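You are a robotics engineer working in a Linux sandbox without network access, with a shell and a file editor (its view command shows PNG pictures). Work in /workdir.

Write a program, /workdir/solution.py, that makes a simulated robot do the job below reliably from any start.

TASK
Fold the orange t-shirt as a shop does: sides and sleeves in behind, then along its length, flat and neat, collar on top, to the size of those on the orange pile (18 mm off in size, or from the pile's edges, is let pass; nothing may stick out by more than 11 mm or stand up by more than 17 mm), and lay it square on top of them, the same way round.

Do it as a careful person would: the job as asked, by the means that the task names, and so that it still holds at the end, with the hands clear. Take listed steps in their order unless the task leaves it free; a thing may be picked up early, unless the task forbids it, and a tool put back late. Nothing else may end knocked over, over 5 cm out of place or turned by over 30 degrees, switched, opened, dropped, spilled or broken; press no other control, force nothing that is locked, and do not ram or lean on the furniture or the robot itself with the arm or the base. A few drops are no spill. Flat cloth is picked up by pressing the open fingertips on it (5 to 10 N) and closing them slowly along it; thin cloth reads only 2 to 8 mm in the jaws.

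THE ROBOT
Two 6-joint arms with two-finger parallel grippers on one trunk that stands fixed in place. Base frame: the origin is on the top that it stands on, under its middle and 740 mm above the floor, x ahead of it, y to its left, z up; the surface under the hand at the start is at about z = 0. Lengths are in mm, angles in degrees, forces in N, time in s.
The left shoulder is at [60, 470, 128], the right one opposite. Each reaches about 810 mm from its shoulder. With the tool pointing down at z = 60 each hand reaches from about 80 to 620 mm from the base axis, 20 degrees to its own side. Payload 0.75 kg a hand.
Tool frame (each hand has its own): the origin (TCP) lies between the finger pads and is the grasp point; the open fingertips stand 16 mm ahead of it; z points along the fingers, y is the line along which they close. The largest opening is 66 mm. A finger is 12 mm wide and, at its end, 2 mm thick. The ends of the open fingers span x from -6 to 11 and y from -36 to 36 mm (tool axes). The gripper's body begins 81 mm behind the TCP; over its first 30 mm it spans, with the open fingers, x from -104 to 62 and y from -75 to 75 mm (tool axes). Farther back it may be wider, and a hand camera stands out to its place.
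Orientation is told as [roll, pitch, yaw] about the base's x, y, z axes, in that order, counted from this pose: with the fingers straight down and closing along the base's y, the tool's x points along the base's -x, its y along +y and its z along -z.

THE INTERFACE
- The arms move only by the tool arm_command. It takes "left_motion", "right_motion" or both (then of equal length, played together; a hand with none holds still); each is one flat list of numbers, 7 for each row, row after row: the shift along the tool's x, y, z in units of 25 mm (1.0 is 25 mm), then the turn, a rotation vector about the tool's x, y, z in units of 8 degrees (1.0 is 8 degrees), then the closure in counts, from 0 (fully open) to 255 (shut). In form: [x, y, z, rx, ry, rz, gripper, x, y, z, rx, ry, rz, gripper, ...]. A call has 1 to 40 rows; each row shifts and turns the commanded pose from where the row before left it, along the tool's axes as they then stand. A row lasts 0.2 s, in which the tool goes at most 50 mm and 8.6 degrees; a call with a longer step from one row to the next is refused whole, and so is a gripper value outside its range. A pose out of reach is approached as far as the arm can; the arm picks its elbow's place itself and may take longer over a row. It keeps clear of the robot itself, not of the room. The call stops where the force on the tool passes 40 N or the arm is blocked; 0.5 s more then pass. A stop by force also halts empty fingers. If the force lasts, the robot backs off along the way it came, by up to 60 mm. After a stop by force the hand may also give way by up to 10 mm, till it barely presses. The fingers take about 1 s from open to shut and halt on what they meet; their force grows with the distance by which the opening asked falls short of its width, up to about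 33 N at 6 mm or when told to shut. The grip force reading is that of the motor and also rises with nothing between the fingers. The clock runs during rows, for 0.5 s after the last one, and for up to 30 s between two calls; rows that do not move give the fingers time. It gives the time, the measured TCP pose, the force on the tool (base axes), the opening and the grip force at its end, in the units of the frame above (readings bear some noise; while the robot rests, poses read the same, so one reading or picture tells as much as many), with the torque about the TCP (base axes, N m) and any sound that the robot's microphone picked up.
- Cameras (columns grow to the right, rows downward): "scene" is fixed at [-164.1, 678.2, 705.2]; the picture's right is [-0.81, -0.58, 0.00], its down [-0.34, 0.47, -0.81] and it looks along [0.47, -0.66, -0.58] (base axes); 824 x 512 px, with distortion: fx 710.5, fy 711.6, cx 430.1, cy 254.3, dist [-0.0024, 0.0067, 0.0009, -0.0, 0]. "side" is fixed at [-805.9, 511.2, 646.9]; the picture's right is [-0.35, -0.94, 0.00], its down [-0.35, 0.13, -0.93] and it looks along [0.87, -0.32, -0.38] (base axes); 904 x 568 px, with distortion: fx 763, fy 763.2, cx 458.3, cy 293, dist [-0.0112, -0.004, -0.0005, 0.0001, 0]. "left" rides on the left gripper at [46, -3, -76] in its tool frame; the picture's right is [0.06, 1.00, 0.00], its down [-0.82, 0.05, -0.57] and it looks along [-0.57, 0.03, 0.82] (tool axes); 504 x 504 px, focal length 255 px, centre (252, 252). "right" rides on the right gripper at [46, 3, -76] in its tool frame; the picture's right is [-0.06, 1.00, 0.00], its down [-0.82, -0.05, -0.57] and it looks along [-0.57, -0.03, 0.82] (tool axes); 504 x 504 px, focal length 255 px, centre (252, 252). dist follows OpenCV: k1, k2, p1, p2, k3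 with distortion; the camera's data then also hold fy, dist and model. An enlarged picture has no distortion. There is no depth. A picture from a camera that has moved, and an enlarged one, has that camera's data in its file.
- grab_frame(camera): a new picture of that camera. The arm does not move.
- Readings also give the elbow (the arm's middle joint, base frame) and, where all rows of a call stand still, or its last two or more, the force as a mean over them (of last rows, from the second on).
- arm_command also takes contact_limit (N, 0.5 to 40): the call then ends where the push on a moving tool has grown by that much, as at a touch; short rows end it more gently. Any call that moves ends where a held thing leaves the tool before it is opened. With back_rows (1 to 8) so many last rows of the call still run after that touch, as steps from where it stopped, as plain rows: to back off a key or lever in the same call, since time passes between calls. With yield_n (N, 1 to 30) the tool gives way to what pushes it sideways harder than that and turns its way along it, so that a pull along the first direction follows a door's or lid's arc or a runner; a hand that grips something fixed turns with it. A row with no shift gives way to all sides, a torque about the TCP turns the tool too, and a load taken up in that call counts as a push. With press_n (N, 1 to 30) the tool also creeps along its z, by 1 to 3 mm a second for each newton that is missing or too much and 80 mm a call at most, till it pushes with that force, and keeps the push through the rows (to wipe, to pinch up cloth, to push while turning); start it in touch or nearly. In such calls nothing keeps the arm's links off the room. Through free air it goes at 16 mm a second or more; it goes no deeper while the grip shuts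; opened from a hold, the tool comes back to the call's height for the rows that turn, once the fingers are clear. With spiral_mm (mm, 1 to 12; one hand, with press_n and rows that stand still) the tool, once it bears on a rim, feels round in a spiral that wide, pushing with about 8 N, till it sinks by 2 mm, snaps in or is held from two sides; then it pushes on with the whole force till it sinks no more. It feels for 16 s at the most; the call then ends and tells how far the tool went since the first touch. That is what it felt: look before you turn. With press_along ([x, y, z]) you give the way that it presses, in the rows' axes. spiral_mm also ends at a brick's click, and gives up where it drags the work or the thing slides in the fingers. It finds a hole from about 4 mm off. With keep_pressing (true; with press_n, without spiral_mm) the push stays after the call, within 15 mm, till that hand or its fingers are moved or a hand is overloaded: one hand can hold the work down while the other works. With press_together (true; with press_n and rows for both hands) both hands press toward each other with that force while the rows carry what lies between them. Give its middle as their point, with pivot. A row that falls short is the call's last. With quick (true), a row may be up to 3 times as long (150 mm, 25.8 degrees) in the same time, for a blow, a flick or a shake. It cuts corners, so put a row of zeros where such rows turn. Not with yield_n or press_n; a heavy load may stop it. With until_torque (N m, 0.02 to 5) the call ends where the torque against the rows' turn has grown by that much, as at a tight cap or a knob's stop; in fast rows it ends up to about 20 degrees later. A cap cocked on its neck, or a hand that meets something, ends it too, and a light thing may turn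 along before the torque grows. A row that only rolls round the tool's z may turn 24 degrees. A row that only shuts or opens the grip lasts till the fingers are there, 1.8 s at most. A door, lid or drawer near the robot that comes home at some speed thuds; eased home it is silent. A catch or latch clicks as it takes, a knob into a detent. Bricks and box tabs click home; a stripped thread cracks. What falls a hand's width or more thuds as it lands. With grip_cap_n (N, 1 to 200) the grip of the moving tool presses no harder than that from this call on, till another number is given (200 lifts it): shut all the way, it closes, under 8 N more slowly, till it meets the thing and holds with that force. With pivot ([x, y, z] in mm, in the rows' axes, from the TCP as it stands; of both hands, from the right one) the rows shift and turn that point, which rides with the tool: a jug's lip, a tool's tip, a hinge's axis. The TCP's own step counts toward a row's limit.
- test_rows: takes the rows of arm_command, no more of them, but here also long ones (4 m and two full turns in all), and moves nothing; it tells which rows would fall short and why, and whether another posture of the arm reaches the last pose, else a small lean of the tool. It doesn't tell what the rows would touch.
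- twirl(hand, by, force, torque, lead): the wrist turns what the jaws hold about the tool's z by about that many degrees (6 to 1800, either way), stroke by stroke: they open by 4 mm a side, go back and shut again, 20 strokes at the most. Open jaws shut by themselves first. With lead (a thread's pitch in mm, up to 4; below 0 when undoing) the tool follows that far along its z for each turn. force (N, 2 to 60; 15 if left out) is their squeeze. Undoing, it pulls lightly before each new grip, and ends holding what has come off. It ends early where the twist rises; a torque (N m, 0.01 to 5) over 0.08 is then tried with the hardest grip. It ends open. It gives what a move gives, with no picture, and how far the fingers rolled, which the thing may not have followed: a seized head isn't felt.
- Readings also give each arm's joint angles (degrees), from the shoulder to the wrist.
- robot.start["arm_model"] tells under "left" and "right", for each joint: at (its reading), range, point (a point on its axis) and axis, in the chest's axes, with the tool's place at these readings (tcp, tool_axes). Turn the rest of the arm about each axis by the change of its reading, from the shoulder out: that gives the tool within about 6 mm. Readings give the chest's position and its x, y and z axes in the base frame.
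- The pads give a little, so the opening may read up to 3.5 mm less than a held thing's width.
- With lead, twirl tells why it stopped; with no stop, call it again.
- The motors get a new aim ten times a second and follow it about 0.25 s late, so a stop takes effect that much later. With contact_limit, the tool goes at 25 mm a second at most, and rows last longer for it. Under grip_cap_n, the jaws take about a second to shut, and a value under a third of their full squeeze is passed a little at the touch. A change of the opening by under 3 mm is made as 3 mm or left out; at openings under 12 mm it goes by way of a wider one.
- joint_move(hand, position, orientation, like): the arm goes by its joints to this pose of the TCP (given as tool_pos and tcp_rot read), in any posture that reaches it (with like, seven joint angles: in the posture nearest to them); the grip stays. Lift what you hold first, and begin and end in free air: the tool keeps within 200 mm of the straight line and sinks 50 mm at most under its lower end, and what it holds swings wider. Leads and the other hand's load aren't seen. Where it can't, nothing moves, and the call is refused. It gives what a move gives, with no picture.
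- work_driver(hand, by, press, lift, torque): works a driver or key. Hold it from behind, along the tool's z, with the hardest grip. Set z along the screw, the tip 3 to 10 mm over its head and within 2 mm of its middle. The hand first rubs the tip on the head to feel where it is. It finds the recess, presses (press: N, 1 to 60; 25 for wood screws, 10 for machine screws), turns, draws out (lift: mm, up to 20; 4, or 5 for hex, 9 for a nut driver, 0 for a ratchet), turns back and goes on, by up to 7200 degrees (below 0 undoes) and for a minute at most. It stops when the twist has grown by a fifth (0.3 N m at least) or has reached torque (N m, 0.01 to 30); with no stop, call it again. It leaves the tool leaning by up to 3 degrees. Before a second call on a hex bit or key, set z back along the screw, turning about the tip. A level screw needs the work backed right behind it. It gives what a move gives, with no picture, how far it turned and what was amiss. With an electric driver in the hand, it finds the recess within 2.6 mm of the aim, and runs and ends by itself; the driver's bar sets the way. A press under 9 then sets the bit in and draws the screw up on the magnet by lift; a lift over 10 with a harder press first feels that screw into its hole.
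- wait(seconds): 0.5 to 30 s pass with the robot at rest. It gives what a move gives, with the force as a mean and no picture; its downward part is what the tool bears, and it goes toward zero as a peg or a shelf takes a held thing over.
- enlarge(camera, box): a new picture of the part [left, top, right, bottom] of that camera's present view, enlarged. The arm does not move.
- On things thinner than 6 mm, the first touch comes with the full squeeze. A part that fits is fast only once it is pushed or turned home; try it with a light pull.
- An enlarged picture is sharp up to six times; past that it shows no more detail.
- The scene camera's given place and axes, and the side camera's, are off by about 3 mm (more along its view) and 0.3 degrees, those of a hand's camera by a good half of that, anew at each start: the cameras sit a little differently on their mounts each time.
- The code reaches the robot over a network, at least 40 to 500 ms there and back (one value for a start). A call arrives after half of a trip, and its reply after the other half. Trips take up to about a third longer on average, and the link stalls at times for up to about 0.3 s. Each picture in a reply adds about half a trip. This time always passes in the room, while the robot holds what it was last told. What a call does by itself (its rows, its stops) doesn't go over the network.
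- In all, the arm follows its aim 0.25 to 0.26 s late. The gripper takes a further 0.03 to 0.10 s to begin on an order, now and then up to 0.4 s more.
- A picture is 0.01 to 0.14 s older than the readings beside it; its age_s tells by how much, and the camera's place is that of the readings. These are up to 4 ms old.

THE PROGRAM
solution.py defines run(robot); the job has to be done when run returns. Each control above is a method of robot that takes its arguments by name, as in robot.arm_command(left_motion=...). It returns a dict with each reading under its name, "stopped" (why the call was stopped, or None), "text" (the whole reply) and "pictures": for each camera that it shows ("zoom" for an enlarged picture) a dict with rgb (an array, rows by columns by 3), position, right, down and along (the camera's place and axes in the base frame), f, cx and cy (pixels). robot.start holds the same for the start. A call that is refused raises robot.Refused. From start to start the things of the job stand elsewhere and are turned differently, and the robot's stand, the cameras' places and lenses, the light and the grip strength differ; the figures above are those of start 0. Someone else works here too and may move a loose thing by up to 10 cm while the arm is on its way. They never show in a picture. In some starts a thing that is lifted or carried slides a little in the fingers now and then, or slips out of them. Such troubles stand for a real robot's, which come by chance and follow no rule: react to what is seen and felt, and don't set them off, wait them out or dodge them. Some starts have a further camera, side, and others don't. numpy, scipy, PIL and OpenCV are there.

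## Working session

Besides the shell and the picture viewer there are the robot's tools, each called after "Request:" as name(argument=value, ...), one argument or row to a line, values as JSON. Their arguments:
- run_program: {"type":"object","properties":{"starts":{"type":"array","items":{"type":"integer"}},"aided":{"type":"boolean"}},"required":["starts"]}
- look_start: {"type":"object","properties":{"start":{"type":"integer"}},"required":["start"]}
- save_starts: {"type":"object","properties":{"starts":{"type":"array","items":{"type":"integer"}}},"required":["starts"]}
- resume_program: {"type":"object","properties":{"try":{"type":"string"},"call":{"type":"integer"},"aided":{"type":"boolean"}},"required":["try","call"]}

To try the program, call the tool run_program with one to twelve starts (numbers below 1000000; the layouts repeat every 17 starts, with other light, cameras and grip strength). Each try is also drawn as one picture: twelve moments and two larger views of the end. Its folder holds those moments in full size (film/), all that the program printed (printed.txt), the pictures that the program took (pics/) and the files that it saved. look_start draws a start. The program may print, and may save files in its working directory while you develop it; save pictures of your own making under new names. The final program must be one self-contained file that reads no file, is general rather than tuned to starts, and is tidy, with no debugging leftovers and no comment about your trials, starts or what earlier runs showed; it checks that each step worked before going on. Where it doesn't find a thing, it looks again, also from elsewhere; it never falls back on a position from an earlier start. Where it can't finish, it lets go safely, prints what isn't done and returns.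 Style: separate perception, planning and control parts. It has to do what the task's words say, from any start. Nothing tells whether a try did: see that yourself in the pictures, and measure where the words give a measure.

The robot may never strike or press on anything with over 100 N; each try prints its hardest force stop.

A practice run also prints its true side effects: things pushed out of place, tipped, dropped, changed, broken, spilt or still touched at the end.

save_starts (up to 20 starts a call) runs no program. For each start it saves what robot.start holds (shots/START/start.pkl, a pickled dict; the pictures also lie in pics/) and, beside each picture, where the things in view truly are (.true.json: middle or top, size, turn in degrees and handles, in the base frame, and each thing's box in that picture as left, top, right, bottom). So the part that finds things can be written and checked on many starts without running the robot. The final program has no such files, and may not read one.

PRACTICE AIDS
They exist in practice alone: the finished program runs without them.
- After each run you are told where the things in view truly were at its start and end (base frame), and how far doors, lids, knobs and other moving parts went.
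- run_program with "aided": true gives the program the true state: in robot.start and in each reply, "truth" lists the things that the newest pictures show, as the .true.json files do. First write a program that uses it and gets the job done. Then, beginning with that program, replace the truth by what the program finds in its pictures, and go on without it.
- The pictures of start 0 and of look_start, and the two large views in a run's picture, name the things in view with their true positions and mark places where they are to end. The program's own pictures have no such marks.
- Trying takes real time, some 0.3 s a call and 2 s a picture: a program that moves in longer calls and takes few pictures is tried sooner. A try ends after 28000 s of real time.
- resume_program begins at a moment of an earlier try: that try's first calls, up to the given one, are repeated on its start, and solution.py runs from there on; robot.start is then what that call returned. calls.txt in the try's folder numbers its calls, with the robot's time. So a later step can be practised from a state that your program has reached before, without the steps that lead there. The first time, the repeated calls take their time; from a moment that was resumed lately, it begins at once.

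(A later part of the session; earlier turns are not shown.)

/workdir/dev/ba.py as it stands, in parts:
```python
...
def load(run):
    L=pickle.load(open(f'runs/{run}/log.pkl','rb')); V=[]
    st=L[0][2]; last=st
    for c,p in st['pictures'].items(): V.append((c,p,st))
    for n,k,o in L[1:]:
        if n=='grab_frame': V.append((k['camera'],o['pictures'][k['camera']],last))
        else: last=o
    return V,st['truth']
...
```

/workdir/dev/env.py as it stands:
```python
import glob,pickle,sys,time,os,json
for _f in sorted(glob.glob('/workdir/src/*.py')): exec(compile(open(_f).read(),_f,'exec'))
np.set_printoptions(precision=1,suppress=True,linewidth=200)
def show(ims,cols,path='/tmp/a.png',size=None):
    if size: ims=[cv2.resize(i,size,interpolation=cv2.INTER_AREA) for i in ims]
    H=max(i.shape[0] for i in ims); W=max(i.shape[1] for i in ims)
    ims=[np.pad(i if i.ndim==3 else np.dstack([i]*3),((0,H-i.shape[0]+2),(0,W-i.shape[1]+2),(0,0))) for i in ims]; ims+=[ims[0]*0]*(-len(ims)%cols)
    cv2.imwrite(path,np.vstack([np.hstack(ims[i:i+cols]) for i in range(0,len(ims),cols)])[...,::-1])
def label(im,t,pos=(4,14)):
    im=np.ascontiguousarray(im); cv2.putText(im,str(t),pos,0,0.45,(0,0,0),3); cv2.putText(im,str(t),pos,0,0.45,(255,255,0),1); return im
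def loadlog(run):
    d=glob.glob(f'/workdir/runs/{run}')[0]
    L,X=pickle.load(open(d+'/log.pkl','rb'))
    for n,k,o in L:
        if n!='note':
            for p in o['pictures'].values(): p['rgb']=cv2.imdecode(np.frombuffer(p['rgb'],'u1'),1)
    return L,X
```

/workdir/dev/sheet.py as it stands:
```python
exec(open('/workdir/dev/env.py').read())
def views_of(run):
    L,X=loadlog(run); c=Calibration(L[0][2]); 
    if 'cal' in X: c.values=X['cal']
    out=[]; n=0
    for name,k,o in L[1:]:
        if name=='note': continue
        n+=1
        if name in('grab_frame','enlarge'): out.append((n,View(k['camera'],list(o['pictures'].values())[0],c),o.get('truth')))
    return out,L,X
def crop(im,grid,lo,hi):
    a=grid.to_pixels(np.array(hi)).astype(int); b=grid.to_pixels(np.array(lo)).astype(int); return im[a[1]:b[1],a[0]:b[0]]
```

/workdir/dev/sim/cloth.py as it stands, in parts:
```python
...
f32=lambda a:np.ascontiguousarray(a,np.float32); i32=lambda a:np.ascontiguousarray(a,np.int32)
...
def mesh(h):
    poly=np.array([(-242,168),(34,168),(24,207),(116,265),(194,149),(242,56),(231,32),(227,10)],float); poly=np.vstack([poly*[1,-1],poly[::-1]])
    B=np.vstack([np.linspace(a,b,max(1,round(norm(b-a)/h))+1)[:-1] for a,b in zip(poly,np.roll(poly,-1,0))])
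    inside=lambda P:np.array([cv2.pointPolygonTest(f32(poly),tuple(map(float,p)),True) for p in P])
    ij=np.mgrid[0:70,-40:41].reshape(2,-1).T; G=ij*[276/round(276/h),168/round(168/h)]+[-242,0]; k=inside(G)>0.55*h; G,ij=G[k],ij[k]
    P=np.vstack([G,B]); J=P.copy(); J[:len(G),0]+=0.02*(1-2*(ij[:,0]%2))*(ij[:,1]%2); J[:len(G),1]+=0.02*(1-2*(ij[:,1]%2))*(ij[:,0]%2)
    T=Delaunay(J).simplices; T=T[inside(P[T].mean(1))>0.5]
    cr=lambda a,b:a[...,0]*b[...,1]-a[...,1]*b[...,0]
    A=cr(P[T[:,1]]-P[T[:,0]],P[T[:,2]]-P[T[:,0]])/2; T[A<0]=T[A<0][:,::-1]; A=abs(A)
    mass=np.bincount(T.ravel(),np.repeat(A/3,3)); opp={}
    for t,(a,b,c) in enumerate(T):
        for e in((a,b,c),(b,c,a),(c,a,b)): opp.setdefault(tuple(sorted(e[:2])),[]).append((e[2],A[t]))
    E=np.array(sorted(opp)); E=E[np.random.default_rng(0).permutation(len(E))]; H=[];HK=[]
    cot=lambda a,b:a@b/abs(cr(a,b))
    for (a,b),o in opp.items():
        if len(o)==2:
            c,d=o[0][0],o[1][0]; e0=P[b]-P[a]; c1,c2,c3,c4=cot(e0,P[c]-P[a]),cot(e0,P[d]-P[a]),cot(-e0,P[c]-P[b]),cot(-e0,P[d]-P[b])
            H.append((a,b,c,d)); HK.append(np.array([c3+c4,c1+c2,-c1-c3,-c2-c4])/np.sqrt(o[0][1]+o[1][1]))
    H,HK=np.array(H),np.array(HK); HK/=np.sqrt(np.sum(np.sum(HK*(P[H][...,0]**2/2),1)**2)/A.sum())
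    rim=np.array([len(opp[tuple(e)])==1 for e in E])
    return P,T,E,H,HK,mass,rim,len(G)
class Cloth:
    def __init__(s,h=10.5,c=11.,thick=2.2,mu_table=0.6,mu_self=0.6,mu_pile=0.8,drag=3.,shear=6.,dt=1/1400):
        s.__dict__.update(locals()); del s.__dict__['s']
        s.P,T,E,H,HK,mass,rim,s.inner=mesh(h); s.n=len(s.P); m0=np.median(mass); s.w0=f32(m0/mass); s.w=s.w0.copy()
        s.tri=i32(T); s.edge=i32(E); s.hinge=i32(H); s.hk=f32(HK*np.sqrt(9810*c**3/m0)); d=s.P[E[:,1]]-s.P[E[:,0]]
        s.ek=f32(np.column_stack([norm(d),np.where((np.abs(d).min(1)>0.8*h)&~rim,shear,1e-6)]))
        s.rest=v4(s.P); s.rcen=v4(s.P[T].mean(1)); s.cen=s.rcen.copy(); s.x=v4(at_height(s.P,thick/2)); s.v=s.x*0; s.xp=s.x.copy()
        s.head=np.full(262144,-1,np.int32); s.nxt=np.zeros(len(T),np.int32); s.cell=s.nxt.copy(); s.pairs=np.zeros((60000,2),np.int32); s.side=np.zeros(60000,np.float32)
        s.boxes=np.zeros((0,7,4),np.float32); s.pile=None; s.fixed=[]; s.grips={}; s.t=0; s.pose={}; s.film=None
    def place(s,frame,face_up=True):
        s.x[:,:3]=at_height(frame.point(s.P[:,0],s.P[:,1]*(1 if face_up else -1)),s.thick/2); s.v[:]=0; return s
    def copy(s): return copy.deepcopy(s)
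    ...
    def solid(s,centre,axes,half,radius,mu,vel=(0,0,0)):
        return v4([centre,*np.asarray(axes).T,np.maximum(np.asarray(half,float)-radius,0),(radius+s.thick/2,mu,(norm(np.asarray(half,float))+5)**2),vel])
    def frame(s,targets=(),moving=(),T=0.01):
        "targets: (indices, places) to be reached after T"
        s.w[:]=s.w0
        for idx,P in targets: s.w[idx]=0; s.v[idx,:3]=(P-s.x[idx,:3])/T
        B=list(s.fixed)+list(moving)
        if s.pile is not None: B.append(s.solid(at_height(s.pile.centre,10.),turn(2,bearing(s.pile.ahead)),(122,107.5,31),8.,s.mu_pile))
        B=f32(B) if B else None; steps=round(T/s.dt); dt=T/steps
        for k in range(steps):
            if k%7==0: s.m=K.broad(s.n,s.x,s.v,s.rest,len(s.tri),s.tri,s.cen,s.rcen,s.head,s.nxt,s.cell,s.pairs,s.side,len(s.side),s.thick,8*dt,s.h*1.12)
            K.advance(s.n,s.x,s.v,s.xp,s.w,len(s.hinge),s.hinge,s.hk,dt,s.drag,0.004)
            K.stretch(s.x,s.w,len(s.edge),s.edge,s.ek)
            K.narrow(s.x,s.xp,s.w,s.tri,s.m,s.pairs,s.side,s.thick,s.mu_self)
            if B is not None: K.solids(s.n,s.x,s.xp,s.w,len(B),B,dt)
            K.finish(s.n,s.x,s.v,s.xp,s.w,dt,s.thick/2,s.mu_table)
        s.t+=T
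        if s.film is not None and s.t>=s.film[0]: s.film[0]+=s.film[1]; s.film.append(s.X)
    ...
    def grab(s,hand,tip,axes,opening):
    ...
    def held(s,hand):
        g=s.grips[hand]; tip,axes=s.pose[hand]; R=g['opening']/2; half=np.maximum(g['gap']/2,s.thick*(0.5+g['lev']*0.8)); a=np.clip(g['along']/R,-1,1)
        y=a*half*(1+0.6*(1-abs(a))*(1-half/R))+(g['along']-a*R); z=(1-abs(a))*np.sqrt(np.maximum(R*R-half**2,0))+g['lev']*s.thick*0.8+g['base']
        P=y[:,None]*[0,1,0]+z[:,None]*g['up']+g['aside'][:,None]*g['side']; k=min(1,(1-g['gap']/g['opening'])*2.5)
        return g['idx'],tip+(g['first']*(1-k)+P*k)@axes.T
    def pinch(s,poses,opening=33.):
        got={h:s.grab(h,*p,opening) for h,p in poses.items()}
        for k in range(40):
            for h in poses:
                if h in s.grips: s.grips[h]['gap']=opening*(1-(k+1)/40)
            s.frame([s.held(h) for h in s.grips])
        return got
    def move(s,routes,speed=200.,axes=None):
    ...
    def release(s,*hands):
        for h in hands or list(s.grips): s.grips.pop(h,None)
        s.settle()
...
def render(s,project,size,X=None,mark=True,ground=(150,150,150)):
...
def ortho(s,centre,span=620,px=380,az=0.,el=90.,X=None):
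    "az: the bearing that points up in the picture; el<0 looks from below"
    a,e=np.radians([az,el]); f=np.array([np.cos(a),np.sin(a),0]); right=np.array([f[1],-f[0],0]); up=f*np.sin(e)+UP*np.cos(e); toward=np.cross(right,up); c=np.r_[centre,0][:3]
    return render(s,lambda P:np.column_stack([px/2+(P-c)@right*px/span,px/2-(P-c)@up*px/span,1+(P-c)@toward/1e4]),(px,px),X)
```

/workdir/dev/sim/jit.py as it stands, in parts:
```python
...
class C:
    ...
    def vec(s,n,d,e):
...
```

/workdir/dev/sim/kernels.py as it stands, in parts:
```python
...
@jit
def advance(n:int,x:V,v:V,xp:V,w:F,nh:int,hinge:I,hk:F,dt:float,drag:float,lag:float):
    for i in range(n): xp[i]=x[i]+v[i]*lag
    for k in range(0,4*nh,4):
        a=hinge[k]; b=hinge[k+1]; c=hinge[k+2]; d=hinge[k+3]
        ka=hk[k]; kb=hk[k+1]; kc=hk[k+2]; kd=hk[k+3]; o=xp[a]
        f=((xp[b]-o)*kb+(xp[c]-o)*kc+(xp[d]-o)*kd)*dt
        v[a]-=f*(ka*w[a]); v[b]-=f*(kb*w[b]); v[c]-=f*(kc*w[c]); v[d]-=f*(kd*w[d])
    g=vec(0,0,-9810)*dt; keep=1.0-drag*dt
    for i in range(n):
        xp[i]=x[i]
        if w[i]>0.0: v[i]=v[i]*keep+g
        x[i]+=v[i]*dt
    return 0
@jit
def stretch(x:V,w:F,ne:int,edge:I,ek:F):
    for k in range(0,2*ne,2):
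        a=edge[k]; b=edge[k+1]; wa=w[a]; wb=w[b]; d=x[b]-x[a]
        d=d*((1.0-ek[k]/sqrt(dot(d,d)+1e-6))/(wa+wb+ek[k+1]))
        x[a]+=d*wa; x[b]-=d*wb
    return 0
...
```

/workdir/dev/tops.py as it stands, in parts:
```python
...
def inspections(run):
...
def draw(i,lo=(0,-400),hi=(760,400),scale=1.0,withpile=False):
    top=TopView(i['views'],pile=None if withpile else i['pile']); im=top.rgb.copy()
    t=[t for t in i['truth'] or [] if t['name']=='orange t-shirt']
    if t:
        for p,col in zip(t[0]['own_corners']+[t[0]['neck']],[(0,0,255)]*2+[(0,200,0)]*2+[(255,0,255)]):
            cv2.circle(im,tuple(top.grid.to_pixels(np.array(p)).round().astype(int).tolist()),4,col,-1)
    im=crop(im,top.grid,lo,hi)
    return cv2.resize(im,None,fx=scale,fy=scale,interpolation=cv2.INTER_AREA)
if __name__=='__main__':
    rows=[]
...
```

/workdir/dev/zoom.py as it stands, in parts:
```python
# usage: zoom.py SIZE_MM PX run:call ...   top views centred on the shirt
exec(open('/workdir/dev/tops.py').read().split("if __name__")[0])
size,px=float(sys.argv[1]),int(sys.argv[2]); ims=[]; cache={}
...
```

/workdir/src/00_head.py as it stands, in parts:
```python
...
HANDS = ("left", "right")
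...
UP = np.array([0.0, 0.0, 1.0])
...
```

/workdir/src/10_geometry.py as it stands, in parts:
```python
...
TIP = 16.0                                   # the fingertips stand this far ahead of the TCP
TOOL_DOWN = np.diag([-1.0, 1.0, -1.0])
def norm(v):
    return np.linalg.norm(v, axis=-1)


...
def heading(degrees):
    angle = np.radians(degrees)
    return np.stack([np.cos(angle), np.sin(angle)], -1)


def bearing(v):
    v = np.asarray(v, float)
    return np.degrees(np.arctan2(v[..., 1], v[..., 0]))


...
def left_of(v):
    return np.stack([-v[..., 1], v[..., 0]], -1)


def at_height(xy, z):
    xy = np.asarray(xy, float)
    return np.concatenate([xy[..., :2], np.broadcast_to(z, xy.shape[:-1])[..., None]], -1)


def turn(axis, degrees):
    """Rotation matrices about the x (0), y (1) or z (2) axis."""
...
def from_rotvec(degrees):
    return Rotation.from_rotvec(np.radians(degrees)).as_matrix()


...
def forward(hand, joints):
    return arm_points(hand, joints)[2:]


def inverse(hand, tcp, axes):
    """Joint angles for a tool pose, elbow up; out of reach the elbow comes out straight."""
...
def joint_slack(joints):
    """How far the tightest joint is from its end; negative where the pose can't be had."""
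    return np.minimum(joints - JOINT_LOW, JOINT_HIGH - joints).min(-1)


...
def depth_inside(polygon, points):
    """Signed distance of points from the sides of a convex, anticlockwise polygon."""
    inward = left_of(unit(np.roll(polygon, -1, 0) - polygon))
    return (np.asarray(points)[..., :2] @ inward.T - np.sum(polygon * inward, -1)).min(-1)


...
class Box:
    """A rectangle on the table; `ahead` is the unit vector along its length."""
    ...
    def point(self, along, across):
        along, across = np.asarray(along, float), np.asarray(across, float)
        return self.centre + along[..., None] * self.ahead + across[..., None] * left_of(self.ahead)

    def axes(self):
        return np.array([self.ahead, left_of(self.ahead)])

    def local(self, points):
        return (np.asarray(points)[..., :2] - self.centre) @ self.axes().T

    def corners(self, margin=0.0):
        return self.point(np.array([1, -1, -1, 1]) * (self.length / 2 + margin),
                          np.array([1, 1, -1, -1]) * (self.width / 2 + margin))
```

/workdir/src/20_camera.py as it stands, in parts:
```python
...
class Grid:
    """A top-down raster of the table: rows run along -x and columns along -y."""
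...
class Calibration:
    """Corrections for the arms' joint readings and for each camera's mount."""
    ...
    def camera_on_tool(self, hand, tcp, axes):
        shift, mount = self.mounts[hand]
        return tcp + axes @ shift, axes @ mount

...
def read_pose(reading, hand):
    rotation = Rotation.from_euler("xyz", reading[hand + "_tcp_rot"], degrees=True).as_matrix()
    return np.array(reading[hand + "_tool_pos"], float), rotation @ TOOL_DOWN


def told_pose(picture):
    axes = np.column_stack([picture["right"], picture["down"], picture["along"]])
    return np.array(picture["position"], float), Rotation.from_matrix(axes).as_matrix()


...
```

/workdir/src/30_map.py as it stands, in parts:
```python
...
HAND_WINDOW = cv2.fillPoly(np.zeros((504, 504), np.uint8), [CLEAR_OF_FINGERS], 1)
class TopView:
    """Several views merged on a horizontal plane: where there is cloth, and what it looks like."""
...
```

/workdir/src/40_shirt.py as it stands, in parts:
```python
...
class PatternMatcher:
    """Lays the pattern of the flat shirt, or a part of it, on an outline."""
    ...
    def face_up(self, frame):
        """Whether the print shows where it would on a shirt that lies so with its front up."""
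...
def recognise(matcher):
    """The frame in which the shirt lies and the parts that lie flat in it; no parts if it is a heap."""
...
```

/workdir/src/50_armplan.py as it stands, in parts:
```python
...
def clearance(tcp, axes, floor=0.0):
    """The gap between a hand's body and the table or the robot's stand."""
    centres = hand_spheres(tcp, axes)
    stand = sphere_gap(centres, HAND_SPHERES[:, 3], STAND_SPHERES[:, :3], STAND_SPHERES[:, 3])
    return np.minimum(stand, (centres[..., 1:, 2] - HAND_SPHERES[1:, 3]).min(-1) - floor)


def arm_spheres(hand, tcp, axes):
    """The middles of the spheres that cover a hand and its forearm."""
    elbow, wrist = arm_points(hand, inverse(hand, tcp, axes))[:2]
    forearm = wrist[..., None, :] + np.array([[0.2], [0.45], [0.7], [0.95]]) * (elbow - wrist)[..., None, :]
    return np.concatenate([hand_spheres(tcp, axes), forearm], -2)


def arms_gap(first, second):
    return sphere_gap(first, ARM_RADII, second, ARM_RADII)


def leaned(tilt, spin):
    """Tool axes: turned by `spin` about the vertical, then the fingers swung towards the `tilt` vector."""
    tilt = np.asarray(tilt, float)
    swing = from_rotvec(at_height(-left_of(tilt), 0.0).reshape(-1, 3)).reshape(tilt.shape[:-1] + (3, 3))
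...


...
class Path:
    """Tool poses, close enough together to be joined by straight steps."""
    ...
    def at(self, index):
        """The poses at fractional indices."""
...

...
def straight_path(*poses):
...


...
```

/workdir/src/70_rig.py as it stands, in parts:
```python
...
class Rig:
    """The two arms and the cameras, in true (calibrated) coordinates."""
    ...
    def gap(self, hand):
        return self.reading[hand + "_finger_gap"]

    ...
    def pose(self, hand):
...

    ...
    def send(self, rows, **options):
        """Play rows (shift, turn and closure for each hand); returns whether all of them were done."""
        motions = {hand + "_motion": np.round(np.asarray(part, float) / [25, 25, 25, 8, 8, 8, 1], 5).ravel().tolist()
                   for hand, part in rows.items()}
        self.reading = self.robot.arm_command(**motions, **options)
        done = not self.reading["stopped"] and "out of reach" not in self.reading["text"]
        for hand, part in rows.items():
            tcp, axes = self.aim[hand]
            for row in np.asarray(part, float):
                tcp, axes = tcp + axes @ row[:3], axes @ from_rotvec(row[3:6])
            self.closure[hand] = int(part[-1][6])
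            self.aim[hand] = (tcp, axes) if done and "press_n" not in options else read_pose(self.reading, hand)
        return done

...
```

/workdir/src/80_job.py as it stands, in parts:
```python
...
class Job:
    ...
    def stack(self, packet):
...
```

View /tmp/a.png

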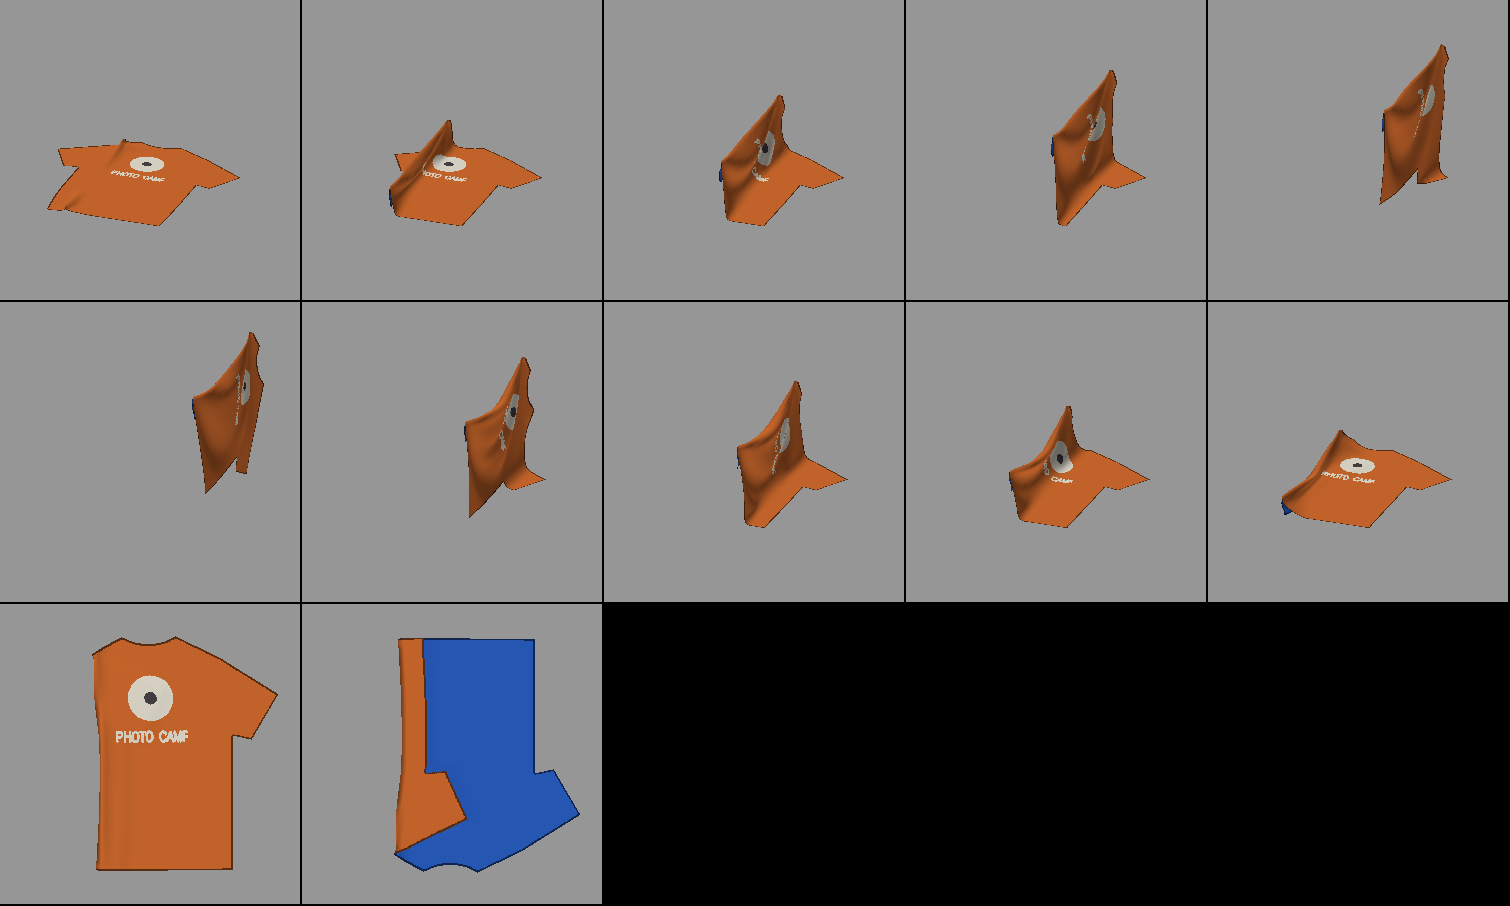

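```bash
cd /workdir/dev/sim; cat > robot.py <<'E'
exec(open('/workdir/dev/sim/cloth.py').read())
WORLDS=pickle.load(open('/workdir/dev/worlds.pkl','rb'))
class SimRobot:
    class Refused(Exception): pass
    def __init__(s,layout,cloth,offsets=None,start=None,slop=0.,seed=0):
        s.start=dict(start or pickle.load(open(f'/workdir/shots/{layout}/start.pkl','rb'))); s.c=cloth; s.table,pc,pa,s.heap=WORLDS[layout]
        s.c.pile=Box(np.array(pc,float),heading(pa) if np.ndim(pa)==0 else np.array(pa,float),244.,215.); s.home=copy.deepcopy(s.c.pile)
        s.c.fixed=[s.c.solid((0,0,0),np.eye(3),(46,46,90),44.,0.4),s.c.solid((-60,0,370),turn(1,-11.),(18,18,400),15.,0.4)]+[s.c.solid((40,k*470,0),np.eye(3),(110,100,45),40.,0.4) for k in(1,-1)]
        s.P={h:read_pose(s.start,h) for h in HANDS}; s.cal=Calibration(s.start); s.t=0; s.gap={h:66. for h in HANDS}; s.off=offsets or {h:np.zeros(6) for h in HANDS}
        s.force={h:0. for h in HANDS}; s.up={h:0. for h in HANDS}; s.awake=0; s.notes=[]; s.rng=np.random.default_rng(seed); s.slop={h:s.rng.normal(0,slop,3)*[1,1,0] for h in HANDS}; s.under={}
        s.start['pictures']={k:s.picture(k) for k in s.start['pictures']}; s.start['truth']=s.truth(); s.pile_way=[]
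    def warn(s,*a):
        t=' '.join(str(np.round(x).tolist()) if isinstance(x,(np.ndarray,float)) else str(x) for x in a)
        if not s.notes or s.notes[-1][0]!=a[0]: print('   !',round(s.t),t)
        s.notes.append(a)
    def truth(s):
        X=s.c.X; at=lambda p:X[norm(s.c.P-p).argmin()].round().tolist()
        return [dict(name='orange t-shirt',own_corners=[at(p) for p in((-242,168),(-242,-168),(116,265),(116,-265))],neck=at((227,0)),lies_open=0,top_z=round(X[:,2].max())),
                dict(name='folded orange t-shirt',centre=np.r_[s.c.pile.centre,31].round().tolist(),yaw=round(float(bearing(s.c.pile.ahead))-90))]
    def reading(s,stopped=None):
        o=dict(stopped=stopped,text='',time_s=round(s.t,1),pictures={},truth=s.truth())
        for h,(p,A) in s.P.items():
            o[h+'_tool_pos']=(p+s.up[h]*UP).round(1).tolist(); o[h+'_tcp_rot']=Rotation.from_matrix(A@TOOL_DOWN).as_euler('xyz',degrees=True).tolist(); o[h+'_wrist_force']=[0,0,s.force[h]]
            o[h+'_finger_gap']=max(s.gap[h],2.6*s.c.grips[h]['n'] if h in s.c.grips else 0)
        return o
    def wait(s,seconds): s.t+=seconds; return s.reading()
    def arm_command(s,**k):
        lim=3 if k.get('quick') else 1; paths={}; want={}; c=s.c
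        for h in HANDS:
            if h+'_motion' not in k: continue
            R=np.array(k[h+'_motion']).reshape(-1,7); assert len(R)<=40; L=[s.P[h]]
            for r in R:
                if norm(r[:3])*25>50*lim or norm(r[3:6])*8>8.6*lim: raise s.Refused(f'step {r}')
                p,A=L[-1]; L.append((p+A@r[:3]*25,A@from_rotvec(r[3:6]*8)))
            s.P[h]=L[-1]; P=straight_path(*L); q=inverse(h,P.tcp,P.axes)
            if joint_slack(q).min()<-4: s.warn('slack',h,q[joint_slack(q).argmin()])
            P=Path(*forward(h,q+s.off[h])); rows=len(R)
            if clearance(P.tcp,P.axes).min()<-3: s.warn('clearance',h,P.tcp[clearance(P.tcp,P.axes).argmin()],clearance(P.tcp,P.axes).min())
            ix=np.r_[np.linspace(0,rows,20*rows+1),[rows]*40]; P=P.at(ndimage.uniform_filter1d(np.r_[[0]*25,ix],21,mode='nearest')[14:-11])
            tip=P.tcp+TIP*P.axes[...,2]+s.slop[h]; tip=ndimage.uniform_filter1d(tip,15,axis=0,mode='nearest'); paths[h]=Path(tip,P.axes)
            want[h]=66*(1-R[np.minimum(ix.astype(int),rows-1),6]/255)
        sp={h:arm_spheres(h,paths[h].tcp[::10]-TIP*paths[h].axes[::10,:,2],paths[h].axes[::10]) if h in paths else arm_spheres(h,*s.P[h]) for h in HANDS}
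        if arms_gap(*sp.values()).min()<-8: s.warn('arms touch',arms_gap(*sp.values()).min())
        for i in range(len(ix)):
            targets=[]
            for h,P in paths.items():
                tip,A=P.tcp[i].copy(),P.axes[i]; old=s.gap[h]; s.gap[h]+=np.clip(want[h][i]-old,-0.7,0.7); floor=-99
                if tip[2]<75:
                    floor=2.+abs(A[2,1])*s.gap[h]/2; inpile=depth_inside(c.pile.corners(),tip)
                    if tip[2]>30 and inpile>0 or s.up[h]>0 and inpile>0 and tip[2]+s.up[h]>30: floor+=41
                    elif tip[2]<39: s.push(tip,A,s.gap[h])
                s.up[h]=max(floor-tip[2],0); s.force[h]=s.up[h]*2.5; tip[2]+=s.up[h]
                if s.force[h]>40: s.warn('force',h,tip,s.force[h])
                if h in c.grips:
                    c.pose[h]=tip,A; g=c.grips[h]; g['gap']=min(g['gap'],s.gap[h])
                    if s.gap[h]>g['gap']+5: del c.grips[h]; s.awake=100
                elif s.gap[h]<old and tip[2]<floor+5 and old>12: c.grab(h,tip,A,old); s.under.pop(h,0)
                elif s.force[h]>3 or (k.get('press_n') and h in s.under):
                    if h not in s.under:
                        idx=np.nonzero(np.min([norm(c.X[:,:2]-(tip+w*A[:,1]*s.gap[h]/2)[:2]) for w in(1,-1)],0)<8)[0]; loc=(c.X[idx]-tip)*[1,1,0]
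                        s.under[h]=[idx,loc@A,c.X[idx,2],0]
                    u=s.under[h]; u[3]=min(u[3]+0.08,1); Q=tip+u[1]@A.T; z=u[2]-(floor>30)*41; Q[:,2]=u[2]-u[3]*np.maximum(z-2-0.25*z,0)*(z<45); targets.append((u[0],Q))
                else: s.under.pop(h,0)
            targets+=[c.held(h) for h in c.grips]
            if targets: s.awake=max(s.awake,30)
            if s.awake>0:
                c.frame(targets); s.awake-=1
                if s.awake==0 and np.percentile(norm(c.v),98)>6 and i<len(ix)-1: s.awake=10
        s.t+=rows*0.2+0.8; return s.reading()
    def push(s,tip,A,gap):
        c=s.c
        for _ in range(3):
            for w in(1,-1):
                p=(tip+w*A[:,1]*(gap/2+1))[:2]; loc=c.pile.local(p); d=np.array([125.,110.5])-abs(loc); a=d.argmin()
                if d[a]>0:
                    n=-np.sign(loc[a])*c.pile.axes()[a]; r=p-c.pile.centre; m=left_of(r)@n/86.**2; lam=min(d[a],1.5)/(1+m*m*86**2); old=c.pile
                    c.pile=Box(old.centre+lam*n,heading(bearing(old.ahead)+np.degrees(lam*m)),244.,215.)
                    on=(c.x[:,2]>39)&(depth_inside(old.corners(25),c.X)>0)&(c.w>0); c.x[on,:2]=c.pile.point(*old.local(c.X[on]).T); s.awake=20
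    def picture(s,cam):
        p=dict(s.start['pictures'][cam]); p.pop('dist',0)
        if cam in HANDS:
            tcp,A=s.P[cam]; pos,A=s.cal.camera_on_tool(cam,tcp+s.up[cam]*UP,A); p.update(position=pos,right=A[:,0],down=A[:,1],along=A[:,2])
        pos,A=told_pose(p); H,W=p['rgb'].shape[:2]; f=np.array([p['f'],p.get('fy',p['f'])]); mid=np.array([p['cx'],p['cy']])-0.5
        def project(P): L=(P-pos)@A; return np.column_stack([L[:,:2]/np.maximum(L[:,2:],1)*f+mid,np.where(L[:,2]>8,1/np.maximum(L[:,2],1),-1)])
        ray=at_height((np.stack(np.meshgrid(np.arange(0,W,4)+1.5,np.arange(0,H,4)+1.5),-1)-mid)/f,1.)@A.T; hit=pos-ray*pos[2]/np.minimum(ray[...,2:],-1e-3)
        g=np.where((depth_inside(s.table,hit)>0)[...,None],(150,146,140),(120,95,85)); g[(norm(hit[...,:2])<48)|(norm(abs(hit[...,:2])-[60,470])<100)]=35
        p['rgb']=render(s.c,project,(W,H),mark=False,ground=cv2.resize(g.astype('u1'),(W,H)))
        if cam in HANDS: p['rgb'][HAND_WINDOW==0]=30
        return p
    def grab_frame(s,camera): s.t+=0.5; return dict(pictures={camera:s.picture(camera)},truth=s.truth(),text='taken',stopped=None)
E
cat > replay.py <<'E'
exec(open('/workdir/dev/sim/robot.py').read()); exec(open('/workdir/dev/tops.py').read().split("if __name__")[0].split('\n',2)[2])
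def replay(run,first,last,**kw):
    L,X=loadlog(run); I={i['call']:i for i in inspections(run)}; i=I[first]; top=TopView(i['views'],pile=i['pile']); m=PatternMatcher(top); fr=recognise(m)[0]
    calls=[e for e in L[1:] if e[0]!='note']; c=Cloth(**kw).place(fr,m.face_up(fr))
    r=SimRobot(int(run.split('start')[1])%17,c,{h:X['cal'][k] for k,h in enumerate(HANDS)},L[0][2]); out=[]; rig=Rig(r); r.warn=lambda *a:0
    for n,(name,k,o) in enumerate(calls[:last],1):
        if name=='arm_command':
            if n>first: r.arm_command(**k)
            for h in HANDS:
                if n<=first: r.P[h]=read_pose(o,h); r.gap[h]=o[h+'_finger_gap']
        if n>first and n in I and I[n]['tag']!='tail': out.append((I[n],c.copy()))
    return out
if __name__=='__main__':
    run,first,last=sys.argv[1],int(sys.argv[2]),int(sys.argv[3]); rows=[]; px=int(sys.argv[4])
    for kw in eval(sys.argv[5]):
        out=replay(run,first,last,**kw); mid=[np.array([t for t in i['truth'] if t['name']=='orange t-shirt'][0]['own_corners'])[:,:2].mean(0) for i,_ in out]
        rows.append([label(ortho(c,m,620,px),f"{kw} z{c.X[:,2].max():.0f}") for (i,c),m in zip(out,mid)])
    real=[label(TopView(i['views'],Grid(m-310,m+310,620/(px-1)),z=8.).rgb[:px,:px],[t for t in i['truth'] if t['name']=='orange t-shirt'][0]['top_z']) for (i,_),m in zip(out,mid)]
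    rows=[real]+rows; show([r[k] for k in range(len(real)) for r in rows],len(rows))
E
time python3 replay.py 012_start12 78 125 380 "[dict(c=11),dict(c=16),dict(c=22)]"
```

```text
real	1m6.731s
user	1m6.769s
sys	0m0.236s
```

View /tmp/a.png

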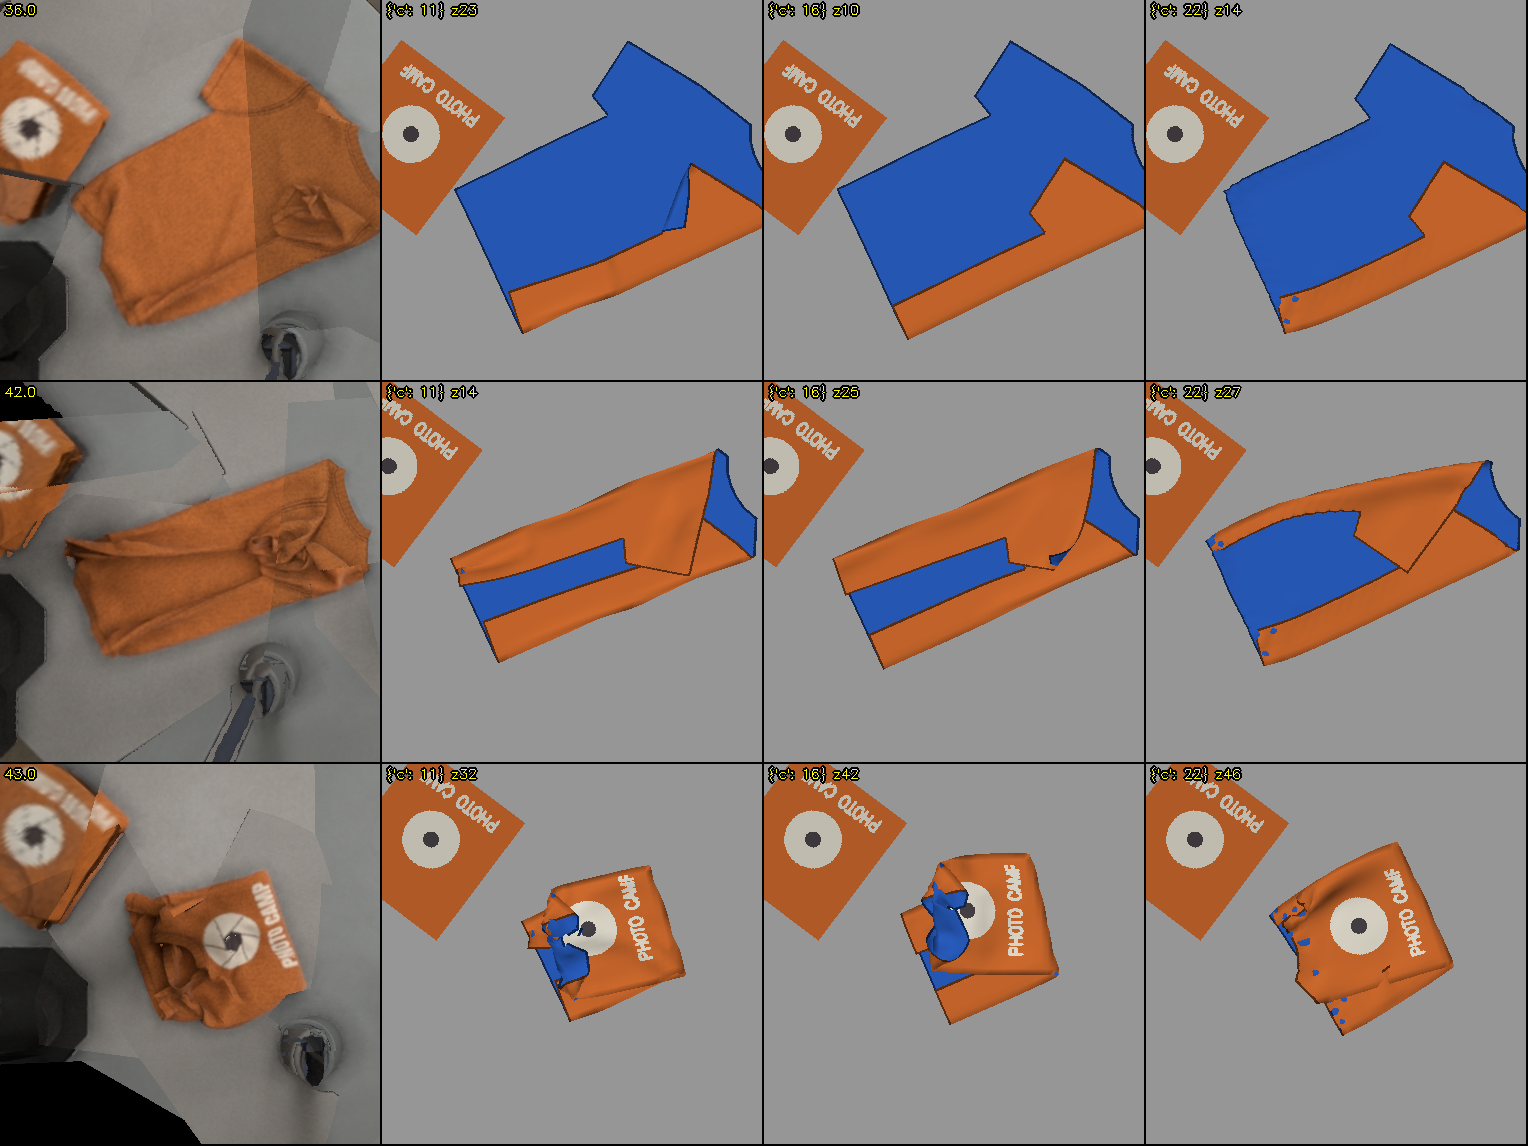

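```bash
cd /workdir; for r in runs/012_start*; do echo -n "${r#runs/012_start}: "; grep -h "^# \(inspect\|truth\|lay \)" $r/trace.txt | awk '/inspect/{t=$3} /^# lay [0-9-]/{k=$3} /truth/{if(t=="lay"||t=="first")printf "%s(%s) %s/%s; ",t,k,$(NF-1),$NF; t=""}'; echo; done; python3 - <<'E'
exec(open('dev/tops.py').read().split("if __name__")[0])
I={i['call']:i for i in inspections('012_start12')}
ims=[]
for k in(93,111):
    for v in I[k]['views'][:3]: ims.append(np.clip(v.rgb*1.3,0,255).astype('u1'))
show(ims,3)
E
```

```text
0: lay(1) 74.0/39.0; 
1: lay(0) 68.0/33.0; lay(-1) 70.0/35.0; lay(0) 77.0/28.0; first(1) 72.0/33.0; 
12: lay(0) 76.0/39.0; lay(0) 94.0/30.0; first(-1) 76.0/36.0; 
13: lay(-1) 77.0/34.0; lay(1) 88.0/29.0; first(-1) 69.0/31.0; 
14: lay(-1) 85.0/35.0; first(-1) 72.0/29.0; lay(0) 71.0/29.0; lay(-1) 84.0/31.0; 
3: lay(0) 69.0/39.0; lay(1) 71.0/39.0; first(-1) 71.0/41.0; lay(0) 80.0/32.0; first(1) 72.0/38.0; lay(-1) 85.0/31.0; 
4: lay(1) 76.0/43.0; lay(0) 78.0/45.0; lay(0) 79.0/46.0; lay(-1) 88.0/28.0; lay(-1) 77.0/41.0; 
41: first(-1) 60.0/38.0; lay(-1) 86.0/37.0; lay(1) 95.0/23.0; first(-1) 74.0/37.0; 
43: lay(-1) 74.0/48.0; lay(1) 83.0/42.0; lay(-1) 90.0/27.0; 
5: lay(-1) 68.0/43.0; lay(0) 78.0/37.0; lay(1) 88.0/36.0; lay(1) 92.0/29.0; lay(-1) 82.0/36.0; 
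6: lay(0) 75.0/44.0; lay(0) 76.0/44.0; lay(0) 72.0/50.0; 
8: lay(-1) 92.0/26.0; first(1) 75.0/38.0; 
```

View /tmp/a.png

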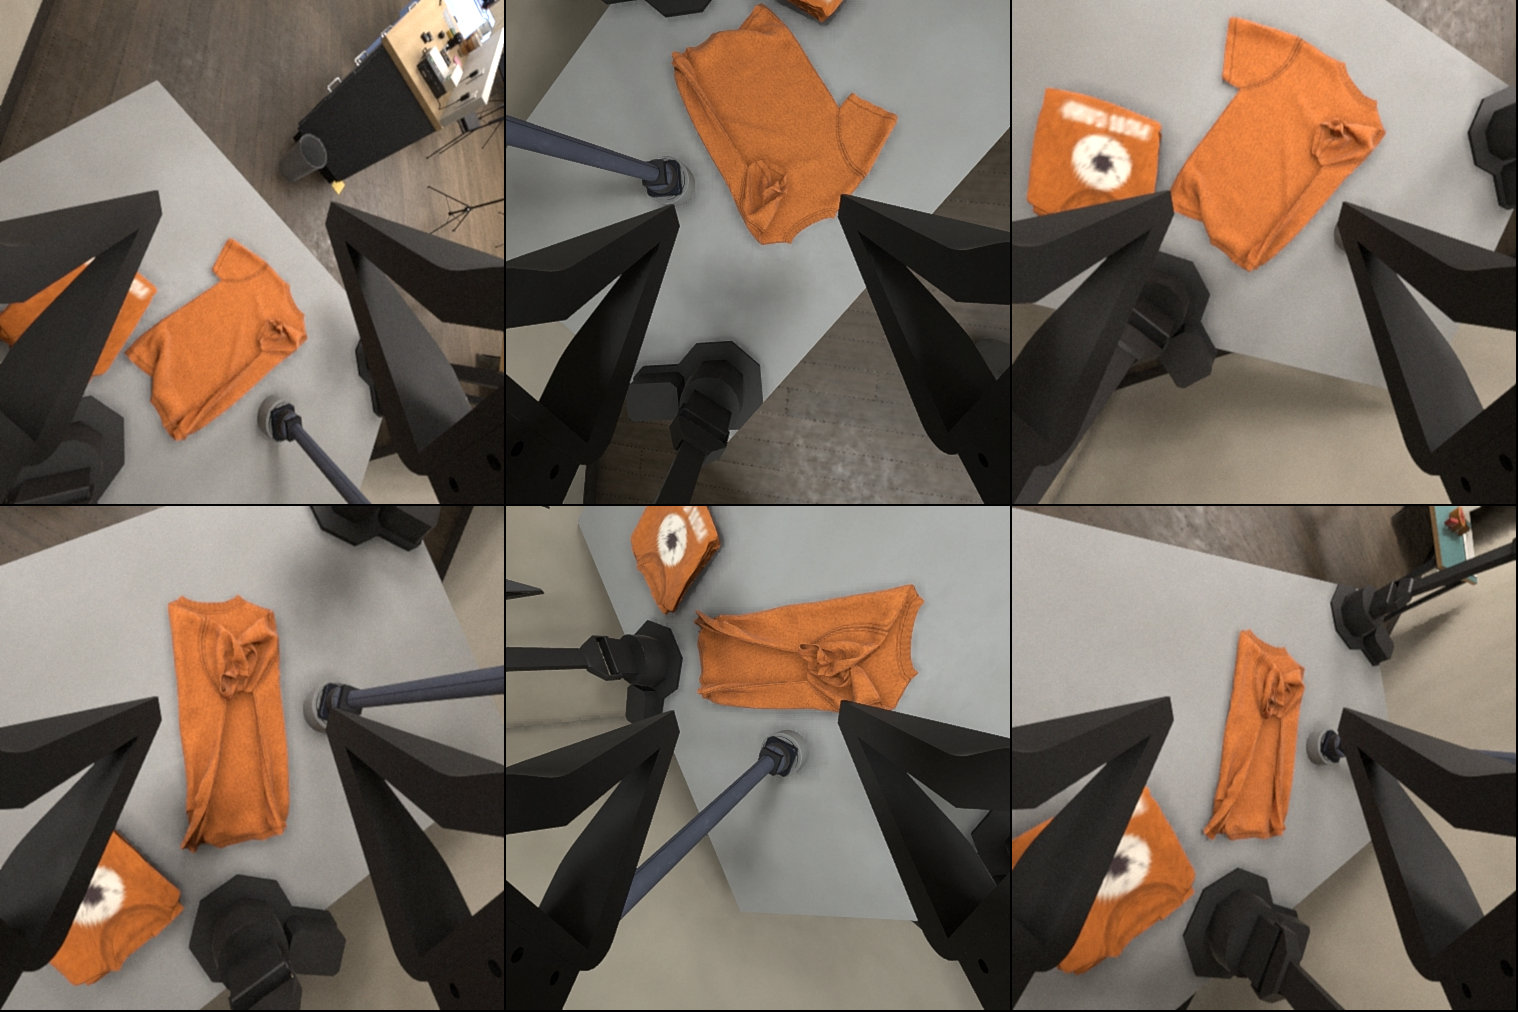

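```bash
cd /workdir/dev/sim; python3 - <<'E'
s=open('kernels.py').read()
a=s.index('@jit\ndef advance'); b=s.index('@jit\ndef stretch')
s=s[:a]+'''@jit
def bend(n:int,x:V,v:V,acc:V,nh:int,hinge:I,hk:F,dt:float,lag:float,stick:float,hard:float):
    # hk: stiffness, last angle, friction state, span
    for i in range(n): acc[i]=vec(0,0,0)
    for k in range(0,4*nh,4):
        a=hinge[k]; b=hinge[k+1]; c=hinge[k+2]; d=hinge[k+3]
        e=x[b]-x[a]; p=x[c]-x[a]; q=x[d]-x[a]; n1=cross(e,p); n2=cross(q,e)
        ie=1.0/(dot(e,e)+1e-3); i1=1.0/(dot(n1,n1)+1.0); i2=1.0/(dot(n2,n2)+1.0)
        s=sqrt(max(0.5-0.5*dot(n1,n2)*sqrt(i1*i2)*1.0005,0.0)); s2=s*s
        t=dot(n1,q); le=sqrt(1.0/ie)
        if s<0.3:
            th=t*le*sqrt(i1*i2); th=th+th*th*th*0.18
        else:
            th=2.0*s*(1.0+s2*(0.1667+0.4*s2*s2))
            if t<0.0: th=-th
        dth=max(min(th-hk[k+1],0.1),-0.1); hk[k+1]=th
        z=max(min(hk[k+2]+dth*hard,stick*hk[k+3]),-stick*hk[k+3]); hk[k+2]=z
        f=(th+z+dth*(lag/dt))*hk[k]*le
        n1=n1*(i1*f); n2=n2*(i2*f); o=n1*(dot(p,e)*ie)+n2*(dot(q,e)*ie)
        acc[c]-=n1; acc[d]-=n2; acc[b]+=o; acc[a]+=n1+n2-o
    return 0
@jit
def advance(n:int,x:V,v:V,xp:V,w:F,acc:V,dt:float,drag:float):
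    g=vec(0,0,-9810); keep=1.0-drag*dt
    for i in range(n):
        xp[i]=x[i]
        if w[i]>0.0: v[i]=v[i]*keep+(g+acc[i]*w[i])*dt
        x[i]+=v[i]*dt
    return 0
'''+s[b:]
open('kernels.py','w').write(s)
s=open('cloth.py').read()
s=s.replace("H.append((a,b,c,d)); HK.append(np.array([c3+c4,c1+c2,-c1-c3,-c2-c4])/np.sqrt(o[0][1]+o[1][1]))",
 "span=(o[0][1]+o[1][1])/norm(e0); H.append((a,b,c,d) if cr(e0,P[c]-P[a])>0 else (a,b,d,c)); HK.append((min(norm(e0)/span,2.5)*0.75,0,0,span))")
s=s.replace("H,HK=np.array(H),np.array(HK); HK/=np.sqrt(np.sum(np.sum(HK*(P[H][...,0]**2/2),1)**2)/A.sum())","H,HK=np.array(H),np.array(HK)")
s=s.replace("s.hk=f32(HK*np.sqrt(9810*c**3/m0))","s.hk=f32(HK*[9810*c**3/m0,1,1,1])").replace("shear=6.,","shear=6.,stick=0.,hard=2.,").replace("s.xp=s.x.copy()","s.xp=s.x.copy(); s.acc=s.x*0")
s=s.replace("K.advance(s.n,s.x,s.v,s.xp,s.w,len(s.hinge),s.hinge,s.hk,dt,s.drag,0.004)","if k%2==0: K.bend(s.n,s.x,s.v,s.acc,len(s.hinge),s.hinge,s.hk,2*dt,0.004,s.stick,s.hard)\n            K.advance(s.n,s.x,s.v,s.xp,s.w,s.acc,dt,s.drag)")
open('cloth.py','w').write(s)
E
cat > t2.py <<'E'
exec(open('/workdir/dev/sim/cloth.py').read())
for kw in [dict(c=8),dict(c=11),dict(c=11,h=15),dict(c=15,h=15),dict(c=8,h=15,stick=0.05)]:
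    c=Cloth(**kw); t=time.time(); A=leaned(np.zeros(2),0.)
    c.pinch({'left':(np.array([205,105,0.]),A),'right':(np.array([-232,105,0.]),A)})
    c.move({h:[p[0],p[0]+[0,-380,400],p[0]+[0,0,12]] for h,p in c.pose.items()}); c.release(); print(kw,round(c.t,1),round(time.time()-t,1),c.X[:,2].max().round(),c.X[abs(c.P[:,0]+80)<20,2].max().round())
E
python3 t2.py
time python3 replay.py 012_start12 78 125 305 "[dict(c=8,h=15,mu_self=1.,mu_table=.8,thick=3),dict(c=11,h=15,mu_self=1.,mu_table=.8,thick=3),dict(c=8,h=15,stick=0.05,mu_self=1.,mu_table=.8,thick=3),dict(c=9,h=20,mu_self=1.,mu_table=.8,thick=4,shear=1)]"
```

```text
{'c': 8} 6.5 2.3 12.0 12.0
{'c': 11} 6.5 2.2 12.0 12.0
{'c': 11, 'h': 15} 6.6 1.4 16.0 16.0
{'c': 15, 'h': 15} 6.6 1.4 16.0 16.0
{'c': 8, 'h': 15, 'stick': 0.05} 7.0 1.5 19.0 4.0
real	1m2.661s
user	1m2.641s
sys	0m0.336s
```

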